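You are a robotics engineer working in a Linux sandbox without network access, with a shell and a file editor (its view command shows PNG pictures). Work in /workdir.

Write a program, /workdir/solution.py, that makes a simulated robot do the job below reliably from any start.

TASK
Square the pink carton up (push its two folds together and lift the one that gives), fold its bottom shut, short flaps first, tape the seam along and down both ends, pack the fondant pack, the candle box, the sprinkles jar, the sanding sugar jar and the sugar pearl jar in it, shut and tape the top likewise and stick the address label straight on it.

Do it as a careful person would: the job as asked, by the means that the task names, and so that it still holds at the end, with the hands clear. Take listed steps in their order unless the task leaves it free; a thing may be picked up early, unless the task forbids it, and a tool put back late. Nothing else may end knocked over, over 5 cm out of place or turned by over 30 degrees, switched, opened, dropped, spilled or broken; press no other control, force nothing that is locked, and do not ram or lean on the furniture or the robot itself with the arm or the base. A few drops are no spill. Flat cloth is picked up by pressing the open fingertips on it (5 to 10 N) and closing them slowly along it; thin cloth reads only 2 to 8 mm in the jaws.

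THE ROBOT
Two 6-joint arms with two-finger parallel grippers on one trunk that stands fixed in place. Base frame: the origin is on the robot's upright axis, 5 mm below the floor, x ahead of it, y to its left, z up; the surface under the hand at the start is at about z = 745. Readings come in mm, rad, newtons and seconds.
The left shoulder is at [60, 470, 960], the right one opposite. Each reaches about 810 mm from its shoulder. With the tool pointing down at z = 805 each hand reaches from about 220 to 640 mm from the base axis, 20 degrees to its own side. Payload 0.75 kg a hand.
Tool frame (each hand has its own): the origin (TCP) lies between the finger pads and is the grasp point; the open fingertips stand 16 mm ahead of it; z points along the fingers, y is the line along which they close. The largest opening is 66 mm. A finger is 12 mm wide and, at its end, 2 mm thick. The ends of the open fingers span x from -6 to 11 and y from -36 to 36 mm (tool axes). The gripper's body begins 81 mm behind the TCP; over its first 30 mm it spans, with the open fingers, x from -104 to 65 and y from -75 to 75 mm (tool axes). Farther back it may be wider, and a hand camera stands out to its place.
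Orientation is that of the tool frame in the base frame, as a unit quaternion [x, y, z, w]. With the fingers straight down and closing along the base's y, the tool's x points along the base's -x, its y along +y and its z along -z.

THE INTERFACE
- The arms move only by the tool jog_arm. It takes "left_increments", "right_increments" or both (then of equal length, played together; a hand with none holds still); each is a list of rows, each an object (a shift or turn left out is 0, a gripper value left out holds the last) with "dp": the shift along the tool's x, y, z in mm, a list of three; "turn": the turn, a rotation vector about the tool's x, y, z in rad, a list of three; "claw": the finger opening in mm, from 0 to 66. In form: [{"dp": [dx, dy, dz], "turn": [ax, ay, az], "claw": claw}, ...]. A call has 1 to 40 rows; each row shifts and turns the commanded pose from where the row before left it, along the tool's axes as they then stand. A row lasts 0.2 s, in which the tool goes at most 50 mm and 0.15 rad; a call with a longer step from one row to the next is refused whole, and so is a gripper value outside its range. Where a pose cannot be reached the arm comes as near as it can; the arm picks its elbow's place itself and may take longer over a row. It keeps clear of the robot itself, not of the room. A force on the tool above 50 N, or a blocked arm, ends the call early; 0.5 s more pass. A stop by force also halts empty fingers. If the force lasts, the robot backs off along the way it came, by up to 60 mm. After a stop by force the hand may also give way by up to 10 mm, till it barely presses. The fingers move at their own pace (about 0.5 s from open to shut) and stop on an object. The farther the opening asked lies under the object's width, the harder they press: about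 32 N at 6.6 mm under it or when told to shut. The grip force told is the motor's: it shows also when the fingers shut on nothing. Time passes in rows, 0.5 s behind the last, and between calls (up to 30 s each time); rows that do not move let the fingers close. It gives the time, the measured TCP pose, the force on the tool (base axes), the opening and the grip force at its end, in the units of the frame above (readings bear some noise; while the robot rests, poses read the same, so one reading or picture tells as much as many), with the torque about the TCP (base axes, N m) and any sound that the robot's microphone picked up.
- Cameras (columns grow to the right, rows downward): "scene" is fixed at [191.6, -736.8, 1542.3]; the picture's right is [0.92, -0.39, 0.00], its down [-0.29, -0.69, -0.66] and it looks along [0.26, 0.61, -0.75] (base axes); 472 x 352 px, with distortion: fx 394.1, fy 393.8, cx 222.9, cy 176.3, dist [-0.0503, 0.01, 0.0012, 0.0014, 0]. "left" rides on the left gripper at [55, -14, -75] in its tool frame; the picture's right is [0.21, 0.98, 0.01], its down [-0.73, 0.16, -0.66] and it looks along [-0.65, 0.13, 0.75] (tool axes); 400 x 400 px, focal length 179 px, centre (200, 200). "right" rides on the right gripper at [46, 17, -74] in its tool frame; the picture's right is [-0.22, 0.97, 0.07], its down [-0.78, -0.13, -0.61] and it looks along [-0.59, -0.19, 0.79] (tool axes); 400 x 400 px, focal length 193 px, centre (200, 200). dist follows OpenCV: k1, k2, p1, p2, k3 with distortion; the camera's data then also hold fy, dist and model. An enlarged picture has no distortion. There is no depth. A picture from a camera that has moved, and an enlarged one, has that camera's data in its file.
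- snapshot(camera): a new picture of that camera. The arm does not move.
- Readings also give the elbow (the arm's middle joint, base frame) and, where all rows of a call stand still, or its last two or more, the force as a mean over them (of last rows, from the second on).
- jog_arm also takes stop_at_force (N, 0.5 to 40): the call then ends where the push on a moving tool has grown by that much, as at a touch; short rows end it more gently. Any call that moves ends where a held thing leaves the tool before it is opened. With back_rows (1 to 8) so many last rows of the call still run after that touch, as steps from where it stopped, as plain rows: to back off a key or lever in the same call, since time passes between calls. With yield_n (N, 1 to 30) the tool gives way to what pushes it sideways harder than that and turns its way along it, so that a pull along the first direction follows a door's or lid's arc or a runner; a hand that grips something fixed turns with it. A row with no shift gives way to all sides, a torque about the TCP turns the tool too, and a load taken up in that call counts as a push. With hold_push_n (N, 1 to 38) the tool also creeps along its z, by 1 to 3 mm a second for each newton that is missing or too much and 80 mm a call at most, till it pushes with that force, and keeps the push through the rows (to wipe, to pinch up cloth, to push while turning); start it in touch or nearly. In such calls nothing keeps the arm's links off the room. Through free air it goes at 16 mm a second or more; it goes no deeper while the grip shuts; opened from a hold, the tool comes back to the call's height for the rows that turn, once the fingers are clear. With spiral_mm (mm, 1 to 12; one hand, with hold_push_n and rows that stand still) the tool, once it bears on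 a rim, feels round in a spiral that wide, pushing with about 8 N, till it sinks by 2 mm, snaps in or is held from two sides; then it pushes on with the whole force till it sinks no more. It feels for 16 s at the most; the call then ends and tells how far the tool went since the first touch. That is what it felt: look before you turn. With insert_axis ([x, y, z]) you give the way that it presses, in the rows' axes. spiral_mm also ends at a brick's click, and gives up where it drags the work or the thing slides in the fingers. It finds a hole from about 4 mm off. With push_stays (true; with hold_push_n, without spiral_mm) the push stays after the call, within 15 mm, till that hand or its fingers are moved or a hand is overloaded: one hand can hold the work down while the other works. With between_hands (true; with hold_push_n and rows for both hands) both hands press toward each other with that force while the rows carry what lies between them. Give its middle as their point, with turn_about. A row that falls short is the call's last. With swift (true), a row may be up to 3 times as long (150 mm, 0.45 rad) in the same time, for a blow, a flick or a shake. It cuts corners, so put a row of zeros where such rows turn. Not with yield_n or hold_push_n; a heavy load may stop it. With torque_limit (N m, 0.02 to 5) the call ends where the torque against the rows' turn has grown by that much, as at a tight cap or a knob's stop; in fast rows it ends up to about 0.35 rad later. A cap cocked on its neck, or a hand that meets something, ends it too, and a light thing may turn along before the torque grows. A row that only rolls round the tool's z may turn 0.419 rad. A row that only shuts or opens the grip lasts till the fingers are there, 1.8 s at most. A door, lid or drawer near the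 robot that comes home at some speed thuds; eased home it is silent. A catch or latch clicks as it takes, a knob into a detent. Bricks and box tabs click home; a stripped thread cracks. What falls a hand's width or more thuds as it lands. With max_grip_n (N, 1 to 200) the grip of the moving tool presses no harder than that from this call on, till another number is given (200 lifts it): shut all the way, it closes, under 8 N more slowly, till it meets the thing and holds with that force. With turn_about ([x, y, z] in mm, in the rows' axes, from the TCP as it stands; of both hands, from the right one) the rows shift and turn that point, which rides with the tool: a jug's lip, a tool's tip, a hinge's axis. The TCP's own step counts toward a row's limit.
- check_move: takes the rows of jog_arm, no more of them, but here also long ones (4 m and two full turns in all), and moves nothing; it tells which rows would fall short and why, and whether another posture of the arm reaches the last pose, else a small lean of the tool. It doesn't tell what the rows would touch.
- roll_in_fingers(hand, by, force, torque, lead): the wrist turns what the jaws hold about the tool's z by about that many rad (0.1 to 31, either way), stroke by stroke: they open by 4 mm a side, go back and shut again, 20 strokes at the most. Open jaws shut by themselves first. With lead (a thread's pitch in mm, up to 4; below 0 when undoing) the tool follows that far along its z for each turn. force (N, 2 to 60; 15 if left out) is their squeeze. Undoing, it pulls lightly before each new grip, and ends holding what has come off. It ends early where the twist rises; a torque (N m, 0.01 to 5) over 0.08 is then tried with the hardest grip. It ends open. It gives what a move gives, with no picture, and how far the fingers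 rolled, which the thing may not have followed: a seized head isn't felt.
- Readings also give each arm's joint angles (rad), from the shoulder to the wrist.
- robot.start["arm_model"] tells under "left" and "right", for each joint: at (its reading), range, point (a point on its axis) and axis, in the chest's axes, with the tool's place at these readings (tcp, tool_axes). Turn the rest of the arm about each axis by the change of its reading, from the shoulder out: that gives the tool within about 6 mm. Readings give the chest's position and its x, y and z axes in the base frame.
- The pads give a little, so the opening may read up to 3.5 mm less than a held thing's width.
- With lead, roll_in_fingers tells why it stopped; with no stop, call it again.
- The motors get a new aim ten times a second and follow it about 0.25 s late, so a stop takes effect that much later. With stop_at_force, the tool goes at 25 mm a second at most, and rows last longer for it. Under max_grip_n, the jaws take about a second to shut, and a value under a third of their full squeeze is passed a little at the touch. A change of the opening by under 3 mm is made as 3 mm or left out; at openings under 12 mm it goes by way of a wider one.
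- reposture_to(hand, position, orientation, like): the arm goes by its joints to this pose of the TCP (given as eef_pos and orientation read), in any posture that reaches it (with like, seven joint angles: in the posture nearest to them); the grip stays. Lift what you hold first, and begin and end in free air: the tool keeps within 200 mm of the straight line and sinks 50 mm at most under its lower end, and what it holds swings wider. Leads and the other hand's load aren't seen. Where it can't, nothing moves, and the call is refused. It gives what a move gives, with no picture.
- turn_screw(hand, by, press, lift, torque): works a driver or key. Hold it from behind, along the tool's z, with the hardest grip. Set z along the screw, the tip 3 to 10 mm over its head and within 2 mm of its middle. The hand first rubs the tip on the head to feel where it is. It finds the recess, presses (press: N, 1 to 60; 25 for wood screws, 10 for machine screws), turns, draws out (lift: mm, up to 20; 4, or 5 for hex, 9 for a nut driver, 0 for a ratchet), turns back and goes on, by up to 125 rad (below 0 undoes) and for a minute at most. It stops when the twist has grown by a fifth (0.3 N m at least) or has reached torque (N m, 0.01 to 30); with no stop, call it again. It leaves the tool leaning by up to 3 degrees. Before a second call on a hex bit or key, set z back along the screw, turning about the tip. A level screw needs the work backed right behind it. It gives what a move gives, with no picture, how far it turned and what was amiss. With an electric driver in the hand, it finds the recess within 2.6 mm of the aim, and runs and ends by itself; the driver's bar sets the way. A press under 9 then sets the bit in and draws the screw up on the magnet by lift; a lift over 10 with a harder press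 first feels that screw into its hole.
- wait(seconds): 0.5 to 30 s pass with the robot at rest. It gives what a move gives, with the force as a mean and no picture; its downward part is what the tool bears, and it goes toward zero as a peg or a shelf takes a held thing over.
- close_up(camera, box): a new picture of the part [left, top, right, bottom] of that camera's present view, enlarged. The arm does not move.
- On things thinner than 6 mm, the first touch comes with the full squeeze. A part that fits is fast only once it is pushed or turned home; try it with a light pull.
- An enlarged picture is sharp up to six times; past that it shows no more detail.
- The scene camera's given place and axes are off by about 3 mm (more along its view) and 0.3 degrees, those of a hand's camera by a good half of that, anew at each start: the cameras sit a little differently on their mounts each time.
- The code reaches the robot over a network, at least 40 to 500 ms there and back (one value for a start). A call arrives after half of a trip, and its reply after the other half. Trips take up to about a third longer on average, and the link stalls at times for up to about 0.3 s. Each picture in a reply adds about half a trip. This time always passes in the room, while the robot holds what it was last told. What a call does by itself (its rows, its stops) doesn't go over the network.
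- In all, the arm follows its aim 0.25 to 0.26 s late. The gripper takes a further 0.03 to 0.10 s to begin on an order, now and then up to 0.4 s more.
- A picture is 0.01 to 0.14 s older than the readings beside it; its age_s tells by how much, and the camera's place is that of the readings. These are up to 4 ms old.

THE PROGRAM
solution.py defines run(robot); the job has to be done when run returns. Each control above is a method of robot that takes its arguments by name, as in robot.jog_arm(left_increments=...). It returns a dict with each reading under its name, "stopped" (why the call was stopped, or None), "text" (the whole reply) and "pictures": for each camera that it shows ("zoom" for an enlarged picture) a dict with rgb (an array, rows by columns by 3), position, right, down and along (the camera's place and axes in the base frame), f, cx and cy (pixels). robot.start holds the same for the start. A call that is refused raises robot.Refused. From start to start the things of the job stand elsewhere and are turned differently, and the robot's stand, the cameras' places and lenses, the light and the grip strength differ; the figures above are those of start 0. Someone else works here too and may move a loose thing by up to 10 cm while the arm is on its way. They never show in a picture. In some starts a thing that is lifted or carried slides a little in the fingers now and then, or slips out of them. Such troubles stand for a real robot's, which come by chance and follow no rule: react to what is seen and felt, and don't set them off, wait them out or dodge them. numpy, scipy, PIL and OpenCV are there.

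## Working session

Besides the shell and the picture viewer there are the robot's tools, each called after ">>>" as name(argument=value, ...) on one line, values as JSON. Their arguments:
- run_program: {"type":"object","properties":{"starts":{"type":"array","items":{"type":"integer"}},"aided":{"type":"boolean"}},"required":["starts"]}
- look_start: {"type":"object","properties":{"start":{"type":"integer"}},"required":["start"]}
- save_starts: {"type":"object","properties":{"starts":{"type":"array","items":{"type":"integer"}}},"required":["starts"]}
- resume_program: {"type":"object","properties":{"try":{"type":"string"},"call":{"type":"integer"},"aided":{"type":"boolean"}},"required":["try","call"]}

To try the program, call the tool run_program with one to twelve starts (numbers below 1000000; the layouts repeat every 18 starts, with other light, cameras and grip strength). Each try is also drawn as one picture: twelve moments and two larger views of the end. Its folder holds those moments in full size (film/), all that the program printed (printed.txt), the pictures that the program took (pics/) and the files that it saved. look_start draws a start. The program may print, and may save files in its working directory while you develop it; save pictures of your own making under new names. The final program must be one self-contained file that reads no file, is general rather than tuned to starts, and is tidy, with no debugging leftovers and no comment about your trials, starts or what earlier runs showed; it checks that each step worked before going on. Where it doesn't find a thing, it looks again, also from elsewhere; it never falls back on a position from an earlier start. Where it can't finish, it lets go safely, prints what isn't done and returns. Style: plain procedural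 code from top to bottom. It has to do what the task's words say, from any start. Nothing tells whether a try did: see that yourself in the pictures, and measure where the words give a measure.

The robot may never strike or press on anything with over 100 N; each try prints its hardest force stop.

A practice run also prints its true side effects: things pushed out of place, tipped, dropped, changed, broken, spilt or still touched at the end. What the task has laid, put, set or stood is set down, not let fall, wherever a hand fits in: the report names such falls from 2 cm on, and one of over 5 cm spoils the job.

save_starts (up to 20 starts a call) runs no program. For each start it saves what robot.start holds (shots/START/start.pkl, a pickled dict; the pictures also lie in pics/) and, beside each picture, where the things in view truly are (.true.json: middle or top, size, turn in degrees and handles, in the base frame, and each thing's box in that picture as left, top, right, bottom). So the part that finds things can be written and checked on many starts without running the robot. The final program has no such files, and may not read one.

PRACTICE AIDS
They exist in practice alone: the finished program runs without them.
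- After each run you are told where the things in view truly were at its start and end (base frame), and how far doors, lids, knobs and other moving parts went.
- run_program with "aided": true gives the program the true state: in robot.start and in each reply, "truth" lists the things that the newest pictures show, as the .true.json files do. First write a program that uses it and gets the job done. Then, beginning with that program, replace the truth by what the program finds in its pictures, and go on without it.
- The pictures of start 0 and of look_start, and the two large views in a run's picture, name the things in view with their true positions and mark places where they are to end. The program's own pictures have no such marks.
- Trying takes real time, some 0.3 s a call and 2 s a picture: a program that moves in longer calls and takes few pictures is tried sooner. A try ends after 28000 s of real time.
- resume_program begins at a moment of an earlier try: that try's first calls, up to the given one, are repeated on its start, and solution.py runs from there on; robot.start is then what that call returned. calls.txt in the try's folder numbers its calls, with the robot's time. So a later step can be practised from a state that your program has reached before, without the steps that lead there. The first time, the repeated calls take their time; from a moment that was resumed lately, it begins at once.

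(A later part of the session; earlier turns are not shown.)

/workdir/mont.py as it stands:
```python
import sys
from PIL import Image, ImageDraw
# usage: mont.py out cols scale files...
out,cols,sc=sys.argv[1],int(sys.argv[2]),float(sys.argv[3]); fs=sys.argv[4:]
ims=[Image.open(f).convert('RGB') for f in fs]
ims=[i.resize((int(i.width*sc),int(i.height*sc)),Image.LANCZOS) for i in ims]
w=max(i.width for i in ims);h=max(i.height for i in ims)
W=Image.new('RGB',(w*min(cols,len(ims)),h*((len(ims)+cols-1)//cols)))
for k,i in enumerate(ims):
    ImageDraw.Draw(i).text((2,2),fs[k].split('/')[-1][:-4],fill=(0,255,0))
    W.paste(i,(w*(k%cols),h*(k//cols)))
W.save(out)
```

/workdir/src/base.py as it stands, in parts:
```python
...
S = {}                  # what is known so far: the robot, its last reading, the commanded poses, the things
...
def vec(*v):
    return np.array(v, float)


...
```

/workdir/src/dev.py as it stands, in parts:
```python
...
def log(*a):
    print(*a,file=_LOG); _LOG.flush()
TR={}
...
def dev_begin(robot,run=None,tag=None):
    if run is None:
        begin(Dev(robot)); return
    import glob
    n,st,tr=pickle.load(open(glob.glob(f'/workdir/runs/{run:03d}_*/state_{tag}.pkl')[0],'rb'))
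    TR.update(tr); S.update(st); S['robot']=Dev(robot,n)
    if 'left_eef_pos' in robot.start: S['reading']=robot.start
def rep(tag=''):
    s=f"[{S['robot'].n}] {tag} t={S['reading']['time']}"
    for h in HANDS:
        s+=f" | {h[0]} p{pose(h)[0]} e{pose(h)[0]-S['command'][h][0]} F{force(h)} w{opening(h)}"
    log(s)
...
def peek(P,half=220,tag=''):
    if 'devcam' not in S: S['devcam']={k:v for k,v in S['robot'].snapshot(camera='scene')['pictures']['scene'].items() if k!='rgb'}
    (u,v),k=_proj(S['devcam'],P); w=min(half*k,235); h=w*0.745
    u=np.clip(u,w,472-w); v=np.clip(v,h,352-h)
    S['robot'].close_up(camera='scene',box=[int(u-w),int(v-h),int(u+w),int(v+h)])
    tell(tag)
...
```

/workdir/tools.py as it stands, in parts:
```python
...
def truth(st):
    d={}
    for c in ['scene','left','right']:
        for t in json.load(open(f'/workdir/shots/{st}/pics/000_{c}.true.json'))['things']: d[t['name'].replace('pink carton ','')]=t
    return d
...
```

```bash
cd /workdir && ls && cat src/base.py && cat src/dev.py && cat mk.sh show.sh && cat tools.py
```

```text
__pycache__
mk.sh
mont.py
pics
runs
shots
show.sh
solution.py
src
start0
tmp
tools.py
import cv2
import numpy as np
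from scipy.optimize import least_squares
from scipy.spatial.transform import Rotation

HANDS = ("left", "right")
SIDE = {"left": 1.0, "right": -1.0}
UP = np.array([0.0, 0.0, 1.0])
TIP = 16.0              # the fingertips stand this far ahead of the TCP

S = {}                  # what is known so far: the robot, its last reading, the commanded poses, the things


class Failed(Exception):
    """A step did not work and could not be put right."""


# ---------------------------------------------------------------- geometry

def vec(*v):
    return np.array(v, float)


def unit(v):
    return np.asarray(v, float) / np.linalg.norm(v)


def heading(deg):
    return vec(np.cos(np.radians(deg)), np.sin(np.radians(deg)), 0)


def bearing(v):
    return np.degrees(np.arctan2(v[1], v[0]))


def wrap(deg, period=360.0):
    return (deg + period / 2) % period - period / 2


def spin(axis, deg):
    return Rotation.from_rotvec(unit(axis) * np.radians(deg)).as_matrix()


def rotvec(R):
    return Rotation.from_matrix(R).as_rotvec()


def rotmat(v):
    return Rotation.from_rotvec(v).as_matrix()


def aim(z, y=None, x=None):
    """Tool axes with the fingers along z, and the tool's y or x as near as can be to the one given."""
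    z = unit(z)
    y = unit(np.cross(z, x)) if y is None else unit(y - z * np.dot(y, z))
    return np.column_stack([np.cross(y, z), y, z])


# ---------------------------------------------------------------- the arms

UPPER_ARM, FOREARM, HAND = 305.85, 300.0, 199.7
ELBOW_SET = np.arctan2(59.55, 300.0)
LOW = vec(-3.054, -1.815, 0.035, -3.054, -1.832, -3.054)
HIGH = vec(3.054, 1.221, 3.106, 3.054, 2.199, 3.054)
MIRROR = np.diag([1.0, -1.0, 1.0])
TOOL_AT_ZERO = np.array([[0.0, 0, 1], [0, 1, 0], [-1, 0, 0]])


def about(i, rad):
    c, s = np.cos(rad), np.sin(rad)
    R = np.eye(3)
    j, k = (i + 1) % 3, (i + 2) % 3
    R[j, j], R[j, k], R[k, j], R[k, k] = c, -s, s, c
    return R


def arm_points(hand, q):
    """Elbow, wrist, TCP and tool axes at the six joint angles q."""
    R = about(2, q[0]) @ about(1, q[1])
    elbow = vec(60, -470, 960) + R @ vec(59.55, 0, 300)
    R = R @ about(1, q[2] - np.pi / 2)
    wrist = elbow + FOREARM * R[:, 0]
    R = R @ about(0, q[3]) @ about(1, q[4]) @ about(0, q[5])
    M = MIRROR if hand == "left" else np.eye(3)
    return M @ elbow, M @ wrist, M @ (wrist + HAND * R[:, 0]), M @ R @ TOOL_AT_ZERO @ M


def joints_for(hand, p, R, near):
    """The joint angles nearest to `near` for a pose, whatever their range; None beyond the arm's length."""
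    if hand == "left":
        p, R = MIRROR @ p, MIRROR @ R @ MIRROR
    w = p - HAND * R[:, 2] - vec(60, -470, 960)
    out, far = np.hypot(w[0], w[1]), np.linalg.norm(w)
    if not 120 < far < UPPER_ARM + FOREARM - 1:
        return None
    lift = np.arccos((UPPER_ARM ** 2 + far ** 2 - FOREARM ** 2) / (2 * UPPER_ARM * far))
    bend = np.arccos((far ** 2 - UPPER_ARM ** 2 - FOREARM ** 2) / (2 * UPPER_ARM * FOREARM))
    q = [np.arctan2(w[1], w[0]), np.arctan2(out, w[2]) - lift - ELBOW_SET, bend + ELBOW_SET]
    W = (about(2, q[0]) @ about(1, q[1] + q[2] - np.pi / 2)).T @ R @ TOOL_AT_ZERO.T
    ways = []
    for s in (1, -1):
        way = vec(*q, np.arctan2(s * W[1, 0], -s * W[2, 0]), s * np.arccos(np.clip(W[0, 0], -1, 1)),
                  np.arctan2(s * W[0, 1], s * W[0, 2]))
        ways.append(near + wrap(way - near, 2 * np.pi))
    return min(ways, key=lambda way: np.abs(way - near).sum())


def joint_room(q):
    return -1.0 if q is None else min((q - LOW).min(), (HIGH - q).min())


def joints(hand):
    return np.delete(np.array(S["reading"][hand + "_joint angles"], float), 2)


def pose(hand):
    r = S["reading"]
    return np.array(r[hand + "_eef_pos"], float), Rotation.from_quat(r[hand + "_orientation"]).as_matrix()


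def force(hand):
    return np.array(S["reading"][hand + "_wrist_force"], float)


def opening(hand):
    return S["reading"][hand + "_gripper_width"]


def steps(starts, paths, speed, turn):
    """Cut the hands' paths, way point by way point and in time with each other, into poses one row apart."""
    at = dict(starts)
    out = {hand: [] for hand in paths}
    for i in range(max(len(path) for path in paths.values())):
        goal = {hand: path[min(i, len(path) - 1)] for hand, path in paths.items()}
        twist = {hand: rotvec(at[hand][1].T @ goal[hand][1]) for hand in paths}
        n = int(np.ceil(max(max(np.linalg.norm(goal[h][0] - at[h][0]) / (0.2 * speed),
                                np.linalg.norm(twist[h]) / turn, 1) for h in paths)))
        for hand in paths:
            p, R = at[hand]
            out[hand] += [(p + (goal[hand][0] - p) * k / n, R @ rotmat(twist[hand] * k / n), *goal[hand][2:])
                          for k in range(1, n + 1)]
            at[hand] = goal[hand][:2]
    return out


def jog(paths, speed=150, turn=0.14, **options):
    """Send the commanded poses through way points (position, axes[, opening]). Gives why it stopped, or None."""
    poses = steps(S["command"], paths, speed, turn)
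    for first in range(0, len(next(iter(poses.values()))), 40):
        rows, passed = {}, {}
        for hand in paths:
            passed[hand] = [S["command"][hand]] + [way[:2] for way in poses[hand][first:first + 40]]
            rows[hand + "_increments"] = [
                {"dp": (R.T @ (way[0] - p)).tolist(), "turn": rotvec(R.T @ way[1]).tolist(),
                 **({"claw": float(way[2])} if len(way) > 2 else {})}
                for (p, R), way in zip(passed[hand], poses[hand][first:first + 40])]
        S["reading"] = S["robot"].jog_arm(**rows, **options)
        stopped = S["reading"]["stopped"]
        for hand in paths:
            S["command"][hand] = stopping_place(hand, passed[hand], stopped) if stopped else passed[hand][-1]
        if stopped:
            return stopped
    return None


def stopping_place(hand, passed, why):
    """Where a stop has left the commanded pose: on the rows' line as far as the tool got, or else at the tool."""
    p, R = pose(hand)
    if "row's line" not in why:
        return p, R
    places = []
    for (p0, R0), (p1, R1) in zip(passed, passed[1:]):
        t = np.clip(np.dot(p - p0, p1 - p0) / max(np.dot(p1 - p0, p1 - p0), 1e-9), 0, 1)
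        places.append((p0 + t * (p1 - p0), R0 @ rotmat(t * rotvec(R0.T @ R1))))
    return min(places, key=lambda place: np.linalg.norm(place[0] - p))


def begin(robot):
    S.update(robot=robot, reading=robot.start)
    S["command"] = {hand: pose(hand) for hand in HANDS}


def jacobian(hand, q):
    """Metres and radians at the TCP for each radian of each joint."""
    p, R = arm_points(hand, q)[2:]
    columns = []
    for nudge in 1e-5 * np.eye(6):
        p1, R1 = arm_points(hand, q + nudge)[2:]
        columns.append(np.r_[(p1 - p) / 1000, rotvec(R1 @ R.T)] / 1e-5)
    return np.column_stack(columns)


def by_joints(hand, p, R, near=None):
    """Way points that take the arm to a pose with all joints turning evenly."""
    q0 = joints_for(hand, *S["command"][hand], joints(hand))
    q1 = joints_for(hand, p, R, q0 if near is None else near)
    n = int(np.abs(q1 - q0).sum() / 0.13) + 1
    return [arm_points(hand, q0 + (q1 - q0) * k / n)[2:] for k in range(1, n + 1)]

# ================================================================ practice harness
import json, pickle, copy, os, time as _time
np.set_printoptions(precision=1,suppress=True,linewidth=200)
_LOG=open('log.txt','a')
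def log(*a):
    print(*a,file=_LOG); _LOG.flush()
TR={}
class Dev:
    def __init__(s,robot,n=0):
        s.r=robot; s.n=n; s.start=robot.start; s.Refused=robot.Refused; s.take(robot.start); s.rec=open('rec.pkl','ab')
    def take(s,r):
        if r.get('truth'):
            for t in r['truth']: t['n']=s.n; TR[t['name'].replace('pink carton ','')]=t
    def __getattr__(s,name):
        f=getattr(s.r,name)
        def g(**k):
            r=f(**k); s.n+=1; s.take(r)
            d={a:b for a,b in r.items() if a not in('pictures',)}
            d['pics']={c:{a:b for a,b in p.items() if a!='rgb'} for c,p in r.get('pictures',{}).items()}
            for c,p in r.get('pictures',{}).items():
                cv2.imwrite(f'p{s.n:04d}.png',p['rgb'][:,:,::-1])
            pickle.dump((s.n,name,{a:b for a,b in k.items() if 'incre' not in a},d,copy.deepcopy(S.get('command'))),s.rec); s.rec.flush()
            extra=[l for l in r.get('text','').split('\n') if l and not l.startswith(('time','left_','right_','chest','left joints','right joints'))]
            if extra and name not in('snapshot','close_up'): log(f'  [{s.n}]',' | '.join(extra)[:260])
            return r
        return g
def mark(tag):
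    n=S['robot'].n
    pickle.dump((n,{k:v for k,v in S.items() if k!='robot'},TR),open(f'state_{tag}.pkl','wb'))
    log('MARK',tag,'call',n,'t',S['reading']['time'],_time.strftime('%H:%M:%S'))
def dev_begin(robot,run=None,tag=None):
    if run is None:
        begin(Dev(robot)); return
    import glob
    n,st,tr=pickle.load(open(glob.glob(f'/workdir/runs/{run:03d}_*/state_{tag}.pkl')[0],'rb'))
    TR.update(tr); S.update(st); S['robot']=Dev(robot,n)
    if 'left_eef_pos' in robot.start: S['reading']=robot.start
def rep(tag=''):
    s=f"[{S['robot'].n}] {tag} t={S['reading']['time']}"
    for h in HANDS:
        s+=f" | {h[0]} p{pose(h)[0]} e{pose(h)[0]-S['command'][h][0]} F{force(h)} w{opening(h)}"
    log(s)
def _proj(c,P):
    d=np.asarray(P,float)-c['position']; z=d@c['along']
    return np.array([c['cx']+c['f']*(d@c['right'])/z,c['cy']+c['f']*(d@c['down'])/z]),c['f']/z
def peek(P,half=220,tag=''):
    if 'devcam' not in S: S['devcam']={k:v for k,v in S['robot'].snapshot(camera='scene')['pictures']['scene'].items() if k!='rgb'}
    (u,v),k=_proj(S['devcam'],P); w=min(half*k,235); h=w*0.745
    u=np.clip(u,w,472-w); v=np.clip(v,h,352-h)
    S['robot'].close_up(camera='scene',box=[int(u-w),int(v-h),int(u+w),int(v+h)])
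    tell(tag)
def tell(tag=''):
    n=S['robot'].n
    s=' '.join(f"{''.join(w[0] for w in k.split())}={t['now']:.0f}" for k,t in sorted(TR.items(),key=lambda e:e[0].split()[::-1]) if 'now' in t and t['n']==n)
    for k in ('pink carton','inside','blue tape gun'):
        t=TR.get(k)
        if t and t['n']==n: s+=f" {k[-6:]}:{np.array(t.get('centre',t.get('top'))).astype(int)} y{t['yaw']:.0f} t{t.get('tilt')}"
    log(f'[{n}] {tag} TRUE',s)
def dev_at(robot,run,n,tag):
    """resume at call n (a picture call, or one followed by another call) of a run"""
    import glob
    dev_begin(robot,run,tag); S['robot'].n=n
    with open(glob.glob(f'/workdir/runs/{run:03d}_*/rec.pkl')[0],'rb') as f:
        while True:
            r=pickle.load(f)
            if r[0]<=n and 'left_eef_pos' in r[3]: S['reading']=r[3]
            if r[0]==n+1: S['command']=r[4]; break
#!/bin/bash
# usage: mk.sh parts... < experiment
cd /workdir; (for p in "$@"; do cat src/$p.py; done; cat src/dev.py; cat) > solution.py; python3 -m py_compile solution.py
#!/bin/bash
# usage: show.sh cols scale [glob]
cd /workdir; d=$(ls -d runs/* | tail -1); echo $d; cut -c1-260 $d/log.txt; tail -5 $d/printed.txt | cut -c1-300; python3 mont.py tmp/a.png ${1:-3} ${2:-1} $d/${3:-p0*.png}
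import pickle,json,glob
exec(open('/workdir/src/base.py').read())
np.set_printoptions(precision=1,suppress=True,linewidth=200)
def truth(st):
    d={}
    for c in ['scene','left','right']:
        for t in json.load(open(f'/workdir/shots/{st}/pics/000_{c}.true.json'))['things']: d[t['name'].replace('pink carton ','')]=t
    return d
def start(st): return pickle.load(open(f'/workdir/shots/{st}/start.pkl','rb'))
def proj(c,P):
    d=np.asarray(P,float)-c['position']; z=np.maximum(d@c['along'],1e-3); x=d@c['right']/z; y=d@c['down']/z
    if 'dist' in c:
        k1,k2,p1,p2,k3=c['dist']; r=x*x+y*y; g=1+k1*r+k2*r*r+k3*r**3
        x,y=x*g+2*p1*x*y+p2*(r+2*x*x),y*g+p1*(r+2*y*y)+2*p2*x*y
    return np.stack([c['cx']+c['f']*x,c['cy']+c.get('fy',c['f'])*y],-1)
def recs(run):
    out={}
    with open(glob.glob(f'/workdir/runs/{run:03d}_*/rec.pkl')[0],'rb') as f:
        while True:
            try: r=pickle.load(f); out[r[0]]=r
            except EOFError: return out
def pic(run,n,R=None):
    R=R or recs(run); c=dict(next(iter(R[n][3]['pics'].values())))
    c['rgb']=cv2.imread(glob.glob(f'/workdir/runs/{run:03d}_*/p{n:04d}.png')[0])[:,:,::-1].copy(); return c
def filepic(f):
    c={k:(np.array(v) if isinstance(v,list) else v) for k,v in json.load(open(f+'.json')).items()}; c['rgb']=cv2.imread(f+'.png')[:,:,::-1].copy(); return c
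def rect(c,O,u,v,ur,vr,s=0.5,grid=20):
    U,V=np.meshgrid(np.arange(ur[0],ur[1],s),np.arange(vr[1],vr[0],-s))
    uv=proj(c,O+U[...,None]*u+V[...,None]*v).astype(np.float32)
    im=cv2.remap(c['rgb'],uv[...,0],uv[...,1],cv2.INTER_LINEAR)
    if grid:
        im[(np.abs(wrap(U,grid))<s/2+1e-6)&(np.abs(wrap(V,5*s))<s/2+1e-6)]=(0,255,0); im[(np.abs(wrap(V,grid))<s/2+1e-6)&(np.abs(wrap(U,5*s))<s/2+1e-6)]=(0,255,0)
        for x in range(int(ur[0])//grid*grid+grid,int(ur[1]),grid): cv2.putText(im,str(x),(int((x-ur[0])/s)-8,10),0,0.3,(255,255,255))
        for x in range(int(vr[0])//grid*grid+grid,int(vr[1]),grid): cv2.putText(im,str(x),(0,int((vr[1]-x)/s)+3),0,0.3,(255,255,255))
    return im
def out(im): cv2.imwrite('/workdir/tmp/a.png',np.ascontiguousarray(im[:,:,::-1]))
```

View /workdir/start0/pics/000_scene.png

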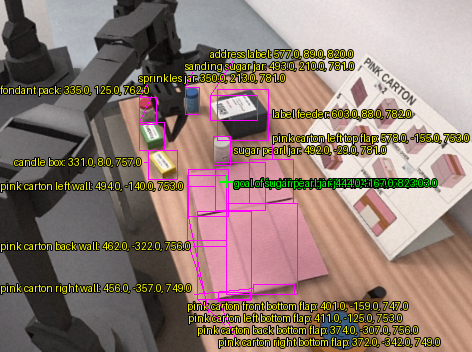

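```bash
cd /workdir && python3 -c "
from tools import *
t=truth(6)
for k,v in t.items(): print(k,{a:b for a,b in v.items() if a not in('name','box')})
" | cut -c1-330; ls runs tmp | head -80
```

```text
pink carton {'centre': [432.0, -75.0, 740.0], 'size': [220.0, 101.0, 4.0], 'yaw': -91.0, 'tilt': 0, 'foot_top_z': [738.0, 742.0]}
fondant pack {'centre': [306.0, 216.0, 754.0], 'size': [75.0, 45.0, 31.0], 'yaw': 5.0, 'tilt': 0, 'foot_top_z': [738.0, 769.0]}
inside {'top': [387.0, -74.0, 817.0], 'size': [208.0, 138.0], 'yaw': -91.0}
candle box {'centre': [445.0, 245.0, 751.0], 'size': [82.0, 43.0, 25.0], 'yaw': 86.0, 'tilt': 0, 'foot_top_z': [738.0, 764.0]}
sprinkles jar {'centre': [333.0, 128.0, 772.0], 'size': [44.0, 44.0, 67.0], 'yaw': -109.0, 'tilt': 0, 'foot_top_z': [738.0, 805.0]}
sanding sugar jar {'centre': [458.0, 92.0, 772.0], 'size': [44.0, 44.0, 67.0], 'yaw': 113.0, 'tilt': 0, 'foot_top_z': [738.0, 805.0]}
sugar pearl jar {'centre': [368.0, 320.0, 772.0], 'size': [44.0, 44.0, 67.0], 'yaw': 46.0, 'tilt': 0, 'foot_top_z': [738.0, 805.0]}
address label {'centre': [582.0, 206.0, 813.0], 'size': [76.0, 114.0, 0.0], 'yaw': -80.0, 'tilt': 0, 'foot_top_z': [813.0, 814.0]}
left bottom flap {'centre': [348.0, -38.0, 747.0], 'handles': [[317.0, -61.0, 747.0]], 'moves': 'turns', 'axis': [-0.03, -1.0, 0.03], 'pivot': [386.0, -39.0, 747.0], 'now': 0.0, 'shut_open': [90.0, 0.0]}
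front bottom flap {'centre': [343.0, -73.0, 740.0], 'handles': [[314.0, -37.0, 740.0]], 'moves': 'turns', 'axis': [0.03, 1.0, 0.0], 'pivot': [381.0, -74.0, 740.0], 'now': 0.0, 'shut_open': [90.0, 0.0]}
back bottom flap {'centre': [339.0, -223.0, 749.0], 'handles': [[309.0, -258.0, 749.0]], 'moves': 'turns', 'axis': [-0.03, -1.0, 0.0], 'pivot': [377.0, -224.0, 749.0], 'now': 0.0, 'shut_open': [90.0, 0.0]}
left wall {'centre': [433.0, -40.0, 747.0], 'moves': 'turns', 'axis': [-1.0, 0.03, 0.0], 'pivot': [431.0, -115.0, 747.0], 'now': 2.0, 'shut_open': [90.0, 0.0]}
back wall {'centre': [428.0, -225.0, 749.0], 'moves': 'turns', 'axis': [-1.0, 0.03, 0.0], 'pivot': [425.0, -335.0, 747.0], 'now': 178.0, 'shut_open': [90.0, 0.0]}
left top flap {'centre': [518.0, -42.0, 747.0], 'handles': [[547.0, -43.0, 747.0]], 'moves': 'turns', 'axis': [0.03, 1.0, -0.03], 'pivot': [479.0, -42.0, 747.0], 'now': 0.0, 'shut_open': [90.0, 0.0]}
front top flap {'centre': [521.0, -78.0, 740.0], 'handles': [[550.0, -78.0, 740.0]], 'moves': 'turns', 'axis': [-0.03, -1.0, 0.0], 'pivot': [482.0, -77.0, 740.0], 'now': 0.0, 'shut_open': [90.0, 0.0]}
label feeder {'centre': [608.0, 210.0, 776.0], 'size': [120.0, 118.0, 75.0], 'yaw': -80.0, 'tilt': 0, 'foot_top_z': [738.0, 813.0]}
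runs:
002_start11
003_start11
004_start8
005_start6
006_start6
007_start6
008_start6
009_start6
010_start6
011_start6
012_start6
013_start6
014_start6
015_start6
016_start24
016_start6
016_start9

tmp:
a.png
m0.png
m1.png
```

```bash
cd /workdir && ls runs/007_start6 && sed -n '/^def run/,$p' runs/007_start6/solution.py 2>/dev/null | head -80; cat runs/007_start6/log.txt | cut -c1-250
```

```text
calls.txt
film
film.png
log.txt
p0018.png
p0019.png
p0021.png
p0023.png
p0025.png
p0027.png
p0029.png
p0031.png
p0033.png
pics
printed.txt
rec.pkl
solution.py
state_down.pkl
state_up.pkl
def run(robot):
    dev_begin(robot)
    t=TR['inside']; a=heading(t['yaw']); b=np.cross(UP,a); T=t['top'][2]-78
    C=vec(*t['top'][:2],T)+44.5*b; S.update(C=C,a=a,b=b,T=T); log(C,t['yaw'])
    # goods out of the way
    for name,to in (('sanding sugar jar',(460,350)),('sprinkles jar',(290,340))):
        g=vec(*TR[name]['centre']); R=aim(-UP,y=heading(50)); g[2]=T+50; to=vec(*to,g[2]+2)
        jog({'left':[(g+130*UP,R,66),(g+50*UP,R)]}); jog({'left':[(g,R)]},speed=80); jog({'left':[(g,R,36)]}); rep()
        jog({'left':[(g+100*UP,R),(to+100*UP,R),(to+20*UP,R)]}); jog({'left':[(to,R)]},speed=50); jog({'left':[(to,R,66)]});  jog({'left':[(to+130*UP,R)]})
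    RL=aim(-UP+1.0*a+0.3*b,y=b); RR=aim(-UP-1.4*a,x=-b)
    tl=lambda p:p-RL@vec(0,0,16); tr=lambda p:p-RR@vec(0,-34,16)
    jog({'left':[(tl(C-128*a+130*UP),RL,40),(tl(C-128*a+30*UP),RL,40)],'right':[(tr(C+275*a+130*UP),RR,66),(tr(C+275*a+30*UP),RR,66)]})
    for h in HANDS:
        p,R=S['command'][h]
        jog({h:[(p-40*UP,R)]},stop_at_force=8); rep(h)
    mark('down'); peek(C+60*a+50*UP,300)
    pl=S['command']['left'][0]+UP; pr=S['command']['right'][0]
    jog({'left':[(pl+16*a,RL)],'right':[(pr-35*a,RR)]},speed=40); rep(); peek(C+260*a+20*UP,80)
    last=0
    for d in (15,45,90,115):
        jog({'right':[(pr-35*a+135*((np.cos(t)-1)*a+np.sin(t)*UP),RR) for t in np.radians(np.arange(last+5,d+1,5))]},speed=60); rep(d); peek(C+20*a+70*UP,300); last=d
    mark('up')
    p=S['command']['right'][0]
    jog({'right':[(p+130*a,RR)]},speed=60); rep(); peek(C+20*a+70*UP,300)
    S['robot'].wait(seconds=10); peek(C+20*a+70*UP,300)
[431.5 -74.8 739. ] -91.0
[3]  t=6.5 | l p[463.2  91.8 793.7] e[ 5.2 -0.2  4.7] F[-2.9  2.8  4.9] w42.3 | r p[ 280.   -69.1 1039.1] e[ 0.3 -0.2  0. ] F[-0.9 -1.1 -0.4] w65.9
[10]  t=21.5 | l p[337.7 127.1 792.1] e[ 4.7 -0.9  3.1] F[ 1.2 -0.6  3.6] w42.6 | r p[ 280.   -69.1 1039.1] e[ 0.3 -0.2  0. ] F[-0.2 -1.6 -0.5] w65.9
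  [16] stopped in row 2 (left hand): the force on the tool changed by as much as was asked; the commanded pose now lies on the row's line, as far along as the tool got
[16] left t=35.6 | l p[431.3  68.8 755.5] e[0.7 4.5 0. ] F[-2.   1.3  0.4] w39.8 | r p[ 423.4 -339.   809.7] e[-3.4  4.   3.7] F[ 2.1  0.2 -1. ] w65.9
[17] right t=38.0 | l p[431.3  68.8 755.5] e[0.7 4.5 0. ] F[-1.7  1.9 -0.1] w39.8 | r p[ 422.  -338.7  773.5] e[-4.8  4.3  7.5] F[-5.7 -0.9  4.9] w65.9
MARK down call 17 t 38.0 11:10:10
[19]  TRUE bbf=0 lbf=0 rbf=-0 btf=0 ftf=0 ltf=0 bw=178 lw=2 carton:[432 -75 740] y-91 t0 inside:[387 -74 817] y-91 tNone
[20]  t=40.2 | l p[435.2  60.  758.2] e[ 4.9 11.7  1.7] F[-8.1 11.3  6.6] w39.9 | r p[ 428.5 -315.2  772.5] e[ 1.1 -7.2  6.5] F[ 0.8 -7.3  2.9] w65.9
[21]  TRUE bbf=0 fbf=0 lbf=0 btf=0 ftf=0 ltf=0 bw=178 lw=2 carton:[436 -58 740] y-92 t0 inside:[392 -57 817] y-92 tNone
[22] 15 t=41.8 | l p[436.6  60.8 758.1] e[ 6.3 12.5  1.6] F[-8.5 10.8  6.3] w39.9 | r p[ 429.4 -313.2  798.1] e[ 1.9 -9.8 -2.8] F[ 6.  -6.8 -7.5] w65.9
[23]  TRUE bbf=0 lbf=0 rbf=-0 btf=0 ftf=0 ltf=0 bw=178 lw=2 carton:[437 -57 748] y-92 t4 inside:[393 -51 824] y-92 tNone
[24] 45 t=44.1 | l p[446.6  70.8 758. ] e[16.3 22.5  1.5] F[-7.  14.7  8.3] w39.6 | r p[ 434.7 -293.4  858.5] e[  6.6 -24.9  -2.9] F[ -0.9 -12.9  -2.5] w65.9
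[25]  TRUE bbf=0 lbf=0 rbf=-0 btf=0 ftf=0 ltf=0 bw=178 lw=2 carton:[449 -46 766] y-91 t14 inside:[405 -27 840] y-91 tNone
[26] 90 t=46.9 | l p[443.6  67.2 757. ] e[13.3 18.9  0.5] F[-4.8 10.2  5.5] w39.8 | r p[ 434.3 -178.4  917.4] e[ 4.5 -5.4 16.4] F[-5.3 -4.7 10.8] w64.5
[27]  TRUE bbf=0 lbf=0 rbf=-0 btf=0 ltf=0 bw=94 lw=86 rw=86 carton:[453 -60 740] y-91 t0 inside:[408 -59 817] y-91 tNone
[28] 115 t=49.0 | l p[445.   65.7 761. ] e[14.7 17.4  4.5] F[-4.4 13.1  7.1] w40.0 | r p[ 446.7 -130.9  911.5] e[ 15.9 -14.9  23.2] F[ -4.3 -11.1  14.9] w64.3
[29]  TRUE bbf=0 lbf=0 rbf=-0 ltf=0 rtf=-0 bw=74 lw=106 rw=106 carton:[456 -65 740] y-91 t0 inside:[411 -64 817] y-91 tNone
MARK up call 29 t 49.0 11:10:24
[30]  t=52.2 | l p[432.   54.5 759.4] e[1.7 6.2 2.9] F[-4.9  4.7  4.6] w40.0 | r p[ 425.2 -242.9  888.4] e[-3.3  3.1  0.1] F[ 7.5  2.3 -4.4] w65.9
[31]  TRUE bbf=0 lbf=0 rbf=-0 btf=0 ltf=0 bw=117 lw=63 rw=63 carton:[439 -69 740] y-92 t0 inside:[394 -68 817] y-92 tNone
[33]  TRUE bbf=0 lbf=0 rbf=-0 btf=0 ltf=0 bw=117 lw=63 rw=63 carton:[439 -69 740] y-92 t0 inside:[394 -68 817] y-92 tNone
```

```bash
cd /workdir && python3 mont.py tmp/a.png 3 1 runs/007_start6/p00{18,21,23,25,27,29,31}.png; ls pics shots/0/pics; ls runs/002_start11 runs/003_start11
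```

```text
pics:

shots/0/pics:
000_left.json
000_left.png
000_left.true.json
000_right.json
000_right.png
000_right.true.json
000_scene.json
000_scene.png
000_scene.true.json
runs/002_start11:
calls.txt
film
film.png
pics
printed.txt
solution.py

runs/003_start11:
calls.txt
film
film.png
log.txt
pics
printed.txt
solution.py
```

View /workdir/tmp/a.png

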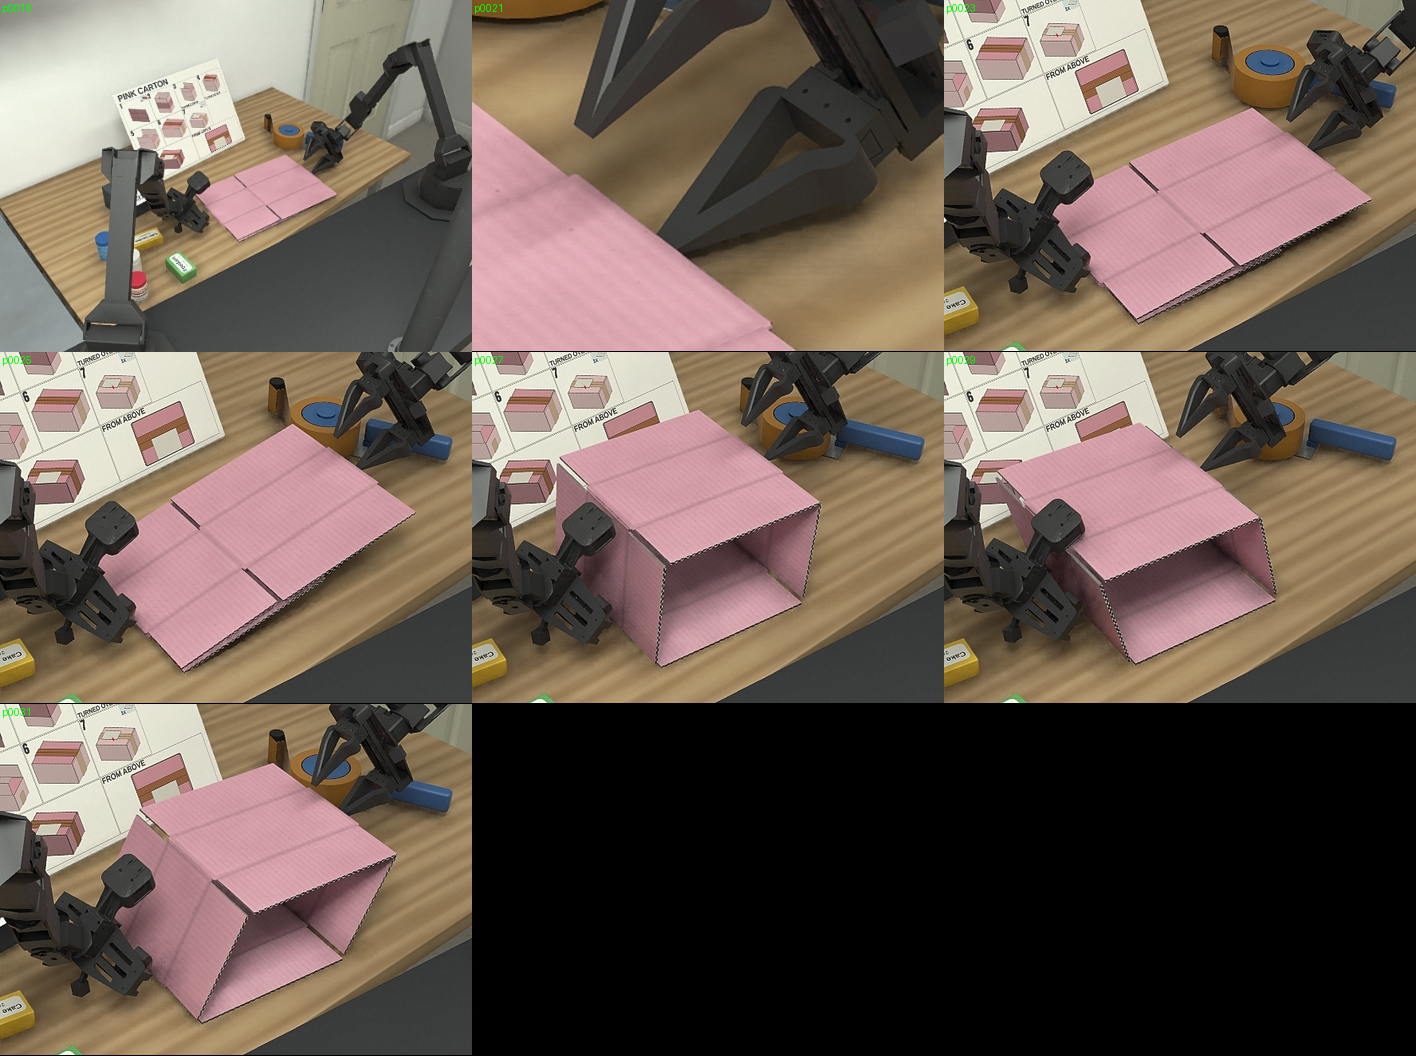

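```bash
cd /workdir && cat runs/010_start6/log.txt | cut -c1-250 | tail -8; ./mk.sh base <<'E'
def run(robot):
    dev_begin(robot,10,'sq'); rep()
    S['robot'].snapshot(camera='scene')
    peek(vec(*TR['inside']['top']),300)
    for k,t in TR.items():
        if 'flap' in k or 'wall' in k or 'carton' in k or 'goal' in k: log(k,{a:b for a,b in t.items() if a not in('name','box','moves','shut_open')})
E
```

```text
[34]  TRUE bbf=0 lbf=1 rbf=-0 btf=0 rtf=-0 bw=99 lw=81 rw=81 carton:[475  55 740] y-102 t0 inside:[431  64 817] y-102 tNone
[35]  t=59.3 | l p[428.4 270.3 952.2] e[-5.8  2.  -4.3] F[-0.7 -0.6 -6.1] w40.0 | r p[459.7  -6.8 876.3] e[20.  12.4 80. ] F[-15.7 -18.6  35.9] w66.2
[36]  TRUE bbf=0 lbf=1 rbf=-0 btf=0 rtf=-0 bw=96 lw=84 rw=84 carton:[485 100 740] y-103 t0 inside:[442 110 817] y-103 tNone
MARK over call 36 t 59.3 11:16:53
[37]  t=64.7 | l p[428.5 270.3 952.2] e[-5.7  2.  -4.3] F[-1.1 -0.8 -5.8] w40.0 | r p[ 433.1 -185.   986.5] e[-3.7  0.9 -5.4] F[ 0.5  0.5 -6.6] w65.9
[38]  TRUE bbf=0 lbf=1 btf=0 ltf=2 rtf=-0 bw=122 lw=58 rw=58 carton:[480 106 740] y-106 t0 inside:[438 119 817] y-106 tNone
[40] later TRUE bbf=0 lbf=1 btf=0 ltf=2 rtf=-0 bw=122 lw=58 rw=58 carton:[480 106 740] y-106 t0 inside:[438 119 817] y-106 tNone
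MARK sq call 40 t 64.7 11:17:09
```

>>> resume_program(try="010_start6", call=40, aided=true)

```text
start 6: the program ran to its end; ended at 87 s after 2 calls; force stops 0; side effects: none; picture: runs/017_start6/film.png
truly, at the start (base frame, mm): pink carton middle [432.0, -75.0, 740.0], turned -91.0 degrees; fondant pack middle [306.0, 216.0, 754.0], turned 5.0 degrees; pink carton inside top [387.0, -74.0, 817.0], turned -91.0 degrees; candle box middle [445.0, 245.0, 751.0], turned 86.0 degrees; sprinkles jar middle [333.0, 128.0, 772.0], turned -109.0 degrees; sanding sugar jar middle [458.0, 92.0, 772.0], turned 113.0 degrees; sugar pearl jar middle [368.0, 320.0, 772.0], turned 46.0 degrees; address label middle [582.0, 206.0, 813.0], turned -80.0 degrees; pink carton left bottom flap middle [348.0, -38.0, 747.0], turned to 0.0 degrees (shut 90.0, open 0.0); pink carton front bottom flap middle [343.0, -73.0, 740.0], turned to 0.0 degrees (shut 90.0, open 0.0); pink carton back bottom flap middle [339.0, -223.0, 749.0], turned to 0.0 degrees (shut 90.0, open 0.0); pink carton left wall middle [433.0, -40.0, 747.0], turned to 2.0 degrees (shut 90.0, open 0.0); pink carton back wall middle [428.0, -225.0, 749.0], turned to 178.0 degrees (shut 90.0, open 0.0); pink carton left top flap middle [518.0, -42.0, 747.0], turned to 0.0 degrees (shut 90.0, open 0.0); pink carton front top flap middle [521.0, -78.0, 740.0], turned to 0.0 degrees (shut 90.0, open 0.0); label feeder middle [608.0, 210.0, 776.0], turned -80.0 degrees
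truly, at the end (base frame, mm): pink carton middle [480.0, 106.0, 740.0], turned -106.0 degrees; fondant pack middle [306.0, 216.0, 754.0], turned 5.0 degrees; candle box middle [454.0, 273.0, 751.0], turned 75.0 degrees; sprinkles jar middle [292.0, 340.0, 772.0], turned -108.0 degrees; sanding sugar jar middle [462.0, 351.0, 772.0], turned 113.0 degrees; sugar pearl jar middle [368.0, 320.0, 772.0], turned 46.0 degrees; address label middle [606.0, 253.0, 813.0], turned -92.0 degrees; pink carton left bottom flap middle [419.0, 198.0, 806.0], turned to 1.2 degrees (shut 90.0, open 0.0); pink carton left wall middle [500.0, 175.0, 806.0], turned to 57.7 degrees (shut 90.0, open 0.0); pink carton back bottom flap middle [373.0, 54.0, 871.0], turned to 0.0 degrees (shut 90.0, open 0.0); pink carton right top flap middle [519.0, -63.0, 804.0], turned to -0.0 degrees (shut 90.0, open 0.0); pink carton right wall middle [438.0, -39.0, 804.0], turned to 57.7 degrees (shut 90.0, open 0.0); pink carton left top flap middle [582.0, 150.0, 806.0], turned to 1.7 degrees (shut 90.0, open 0.0); pink carton back wall middle [458.0, 29.0, 871.0], turned to 122.3 degrees (shut 90.0, open 0.0); pink carton back top flap middle [543.0, 4.0, 871.0], turned to 0.0 degrees (shut 90.0, open 0.0); pink carton front bottom flap middle [395.0, 131.0, 740.0], turned to 0.0 degrees (shut 90.0, open 0.0)
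truly, parts that move: pink carton left bottom flap turns from 90 (shut) to 0 (open) degrees: 0 at the start, 0 to 1.2 on the way, 1.2 at the end; pink carton front bottom flap turns from 90 (shut) to 0 (open) degrees: 0 at the start, 0 to 0 on the way, 0 at the end; pink carton back bottom flap turns from 90 (shut) to 0 (open) degrees: 0 at the start, 0 to 0 on the way, 0 at the end; pink carton left wall turns from 90 (shut) to 0 (open) degrees: 2 at the start, 2 to 120.5 on the way, 57.7 at the end; pink carton back wall turns from 90 (shut) to 0 (open) degrees: 178 at the start, 59.5 to 178 on the way, 122.3 at the end; pink carton left top flap turns from 90 (shut) to 0 (open) degrees: 0 at the start, 0 to 1.7 on the way, 1.7 at the end; pink carton front top flap turns from 90 (shut) to 0 (open) degrees: 0 at the start, 0 to 0 on the way, 0 at the end; pink carton right wall turns from 90 (shut) to 0 (open) degrees: 106.2 at the start, 57.7 to 120.5 on the way, 57.7 at the end
```

```bash
cd /workdir && ./show.sh 2 1.5
```

```text
runs/017_start6
[40]  t=86.0 | l p[428.2 270.3 952.5] e[-6.  2. -4.] F[-0.5  0.  -7.3] w40.0 | r p[ 432.8 -185.3  986.6] e[-4.   0.6 -5.3] F[ 0.1  0.2 -6.5] w65.9
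[42]  TRUE bbf=0 fbf=0 lbf=1 btf=0 ltf=2 rtf=-0 bw=122 lw=58 rw=58 carton:[480 106 740] y-106 t0
pink carton {'centre': [480.0, 106.0, 740.0], 'size': [220.0, 101.0, 4.0], 'yaw': -106.0, 'tilt': 0, 'foot_top_z': [738.0, 742.0], 'n': 42}
left bottom flap {'centre': [419.0, 198.0, 806.0], 'handles': [[386.0, 194.0, 826.0]], 'axis': [-0.15, -0.51, 0.85], 'pivot': [455.0, 188.0, 806.0], 'now': 1.2, 'n': 42}
front bottom flap {'centre': [395.0, 131.0, 740.0], 'handles': [[376.0, 174.0, 740.0]], 'axis': [0.28, 0.96, 0.0], 'pivot': [432.0, 120.0, 740.0], 'now': 0.0, 'n': 42}
back bottom flap {'centre': [373.0, 54.0, 871.0], 'handles': [[334.0, 28.0, 871.0]], 'axis': [-0.28, -0.96, 0.0], 'pivot': [409.0, 44.0, 871.0], 'now': 0.0, 'n': 42}
left wall {'centre': [500.0, 175.0, 806.0], 'axis': [-0.96, 0.28, 0.0], 'pivot': [489.0, 135.0, 869.0], 'now': 57.7, 'n': 42}
back wall {'centre': [458.0, 29.0, 871.0], 'axis': [-0.96, 0.28, 0.0], 'pivot': [427.0, -76.0, 869.0], 'now': 122.3, 'n': 42}
left top flap {'centre': [582.0, 150.0, 806.0], 'handles': [[610.0, 141.0, 805.0]], 'axis': [0.15, 0.51, -0.85], 'pivot': [545.0, 162.0, 806.0], 'now': 1.7, 'n': 42}
front top flap {'centre': [538.0, -47.0, 766.0], 'handles': [[568.0, -48.0, 766.0]], 'axis': [-0.02, -0.97, 0.23], 'pivot': [500.0, -47.0, 766.0], 'now': 0.0, 'n': 25}
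back top flap {'centre': [543.0, 4.0, 871.0], 'handles': [[572.0, -4.0, 871.0]], 'axis': [0.28, 0.96, 0.0], 'pivot': [507.0, 15.0, 871.0], 'now': 0.0, 'n': 42}
right bottom flap {'centre': [376.0, 3.0, 816.0], 'handles': [[347.0, 12.0, 792.0]], 'axis': [0.02, 0.1, -0.99], 'pivot': [413.0, -6.0, 816.0], 'now': -0.0, 'n': 36}
right wall {'centre': [438.0, -39.0, 804.0], 'axis': [-0.96, 0.28, 0.0], 'pivot': [450.0, 1.0, 742.0], 'now': 57.7, 'n': 42}
right top flap {'centre': [519.0, -63.0, 804.0], 'handles': [[548.0, -71.0, 804.0]], 'axis': [-0.15, -0.51, 0.85], 'pivot': [483.0, -52.0, 804.0], 'now': -0.0, 'n': 42}
```

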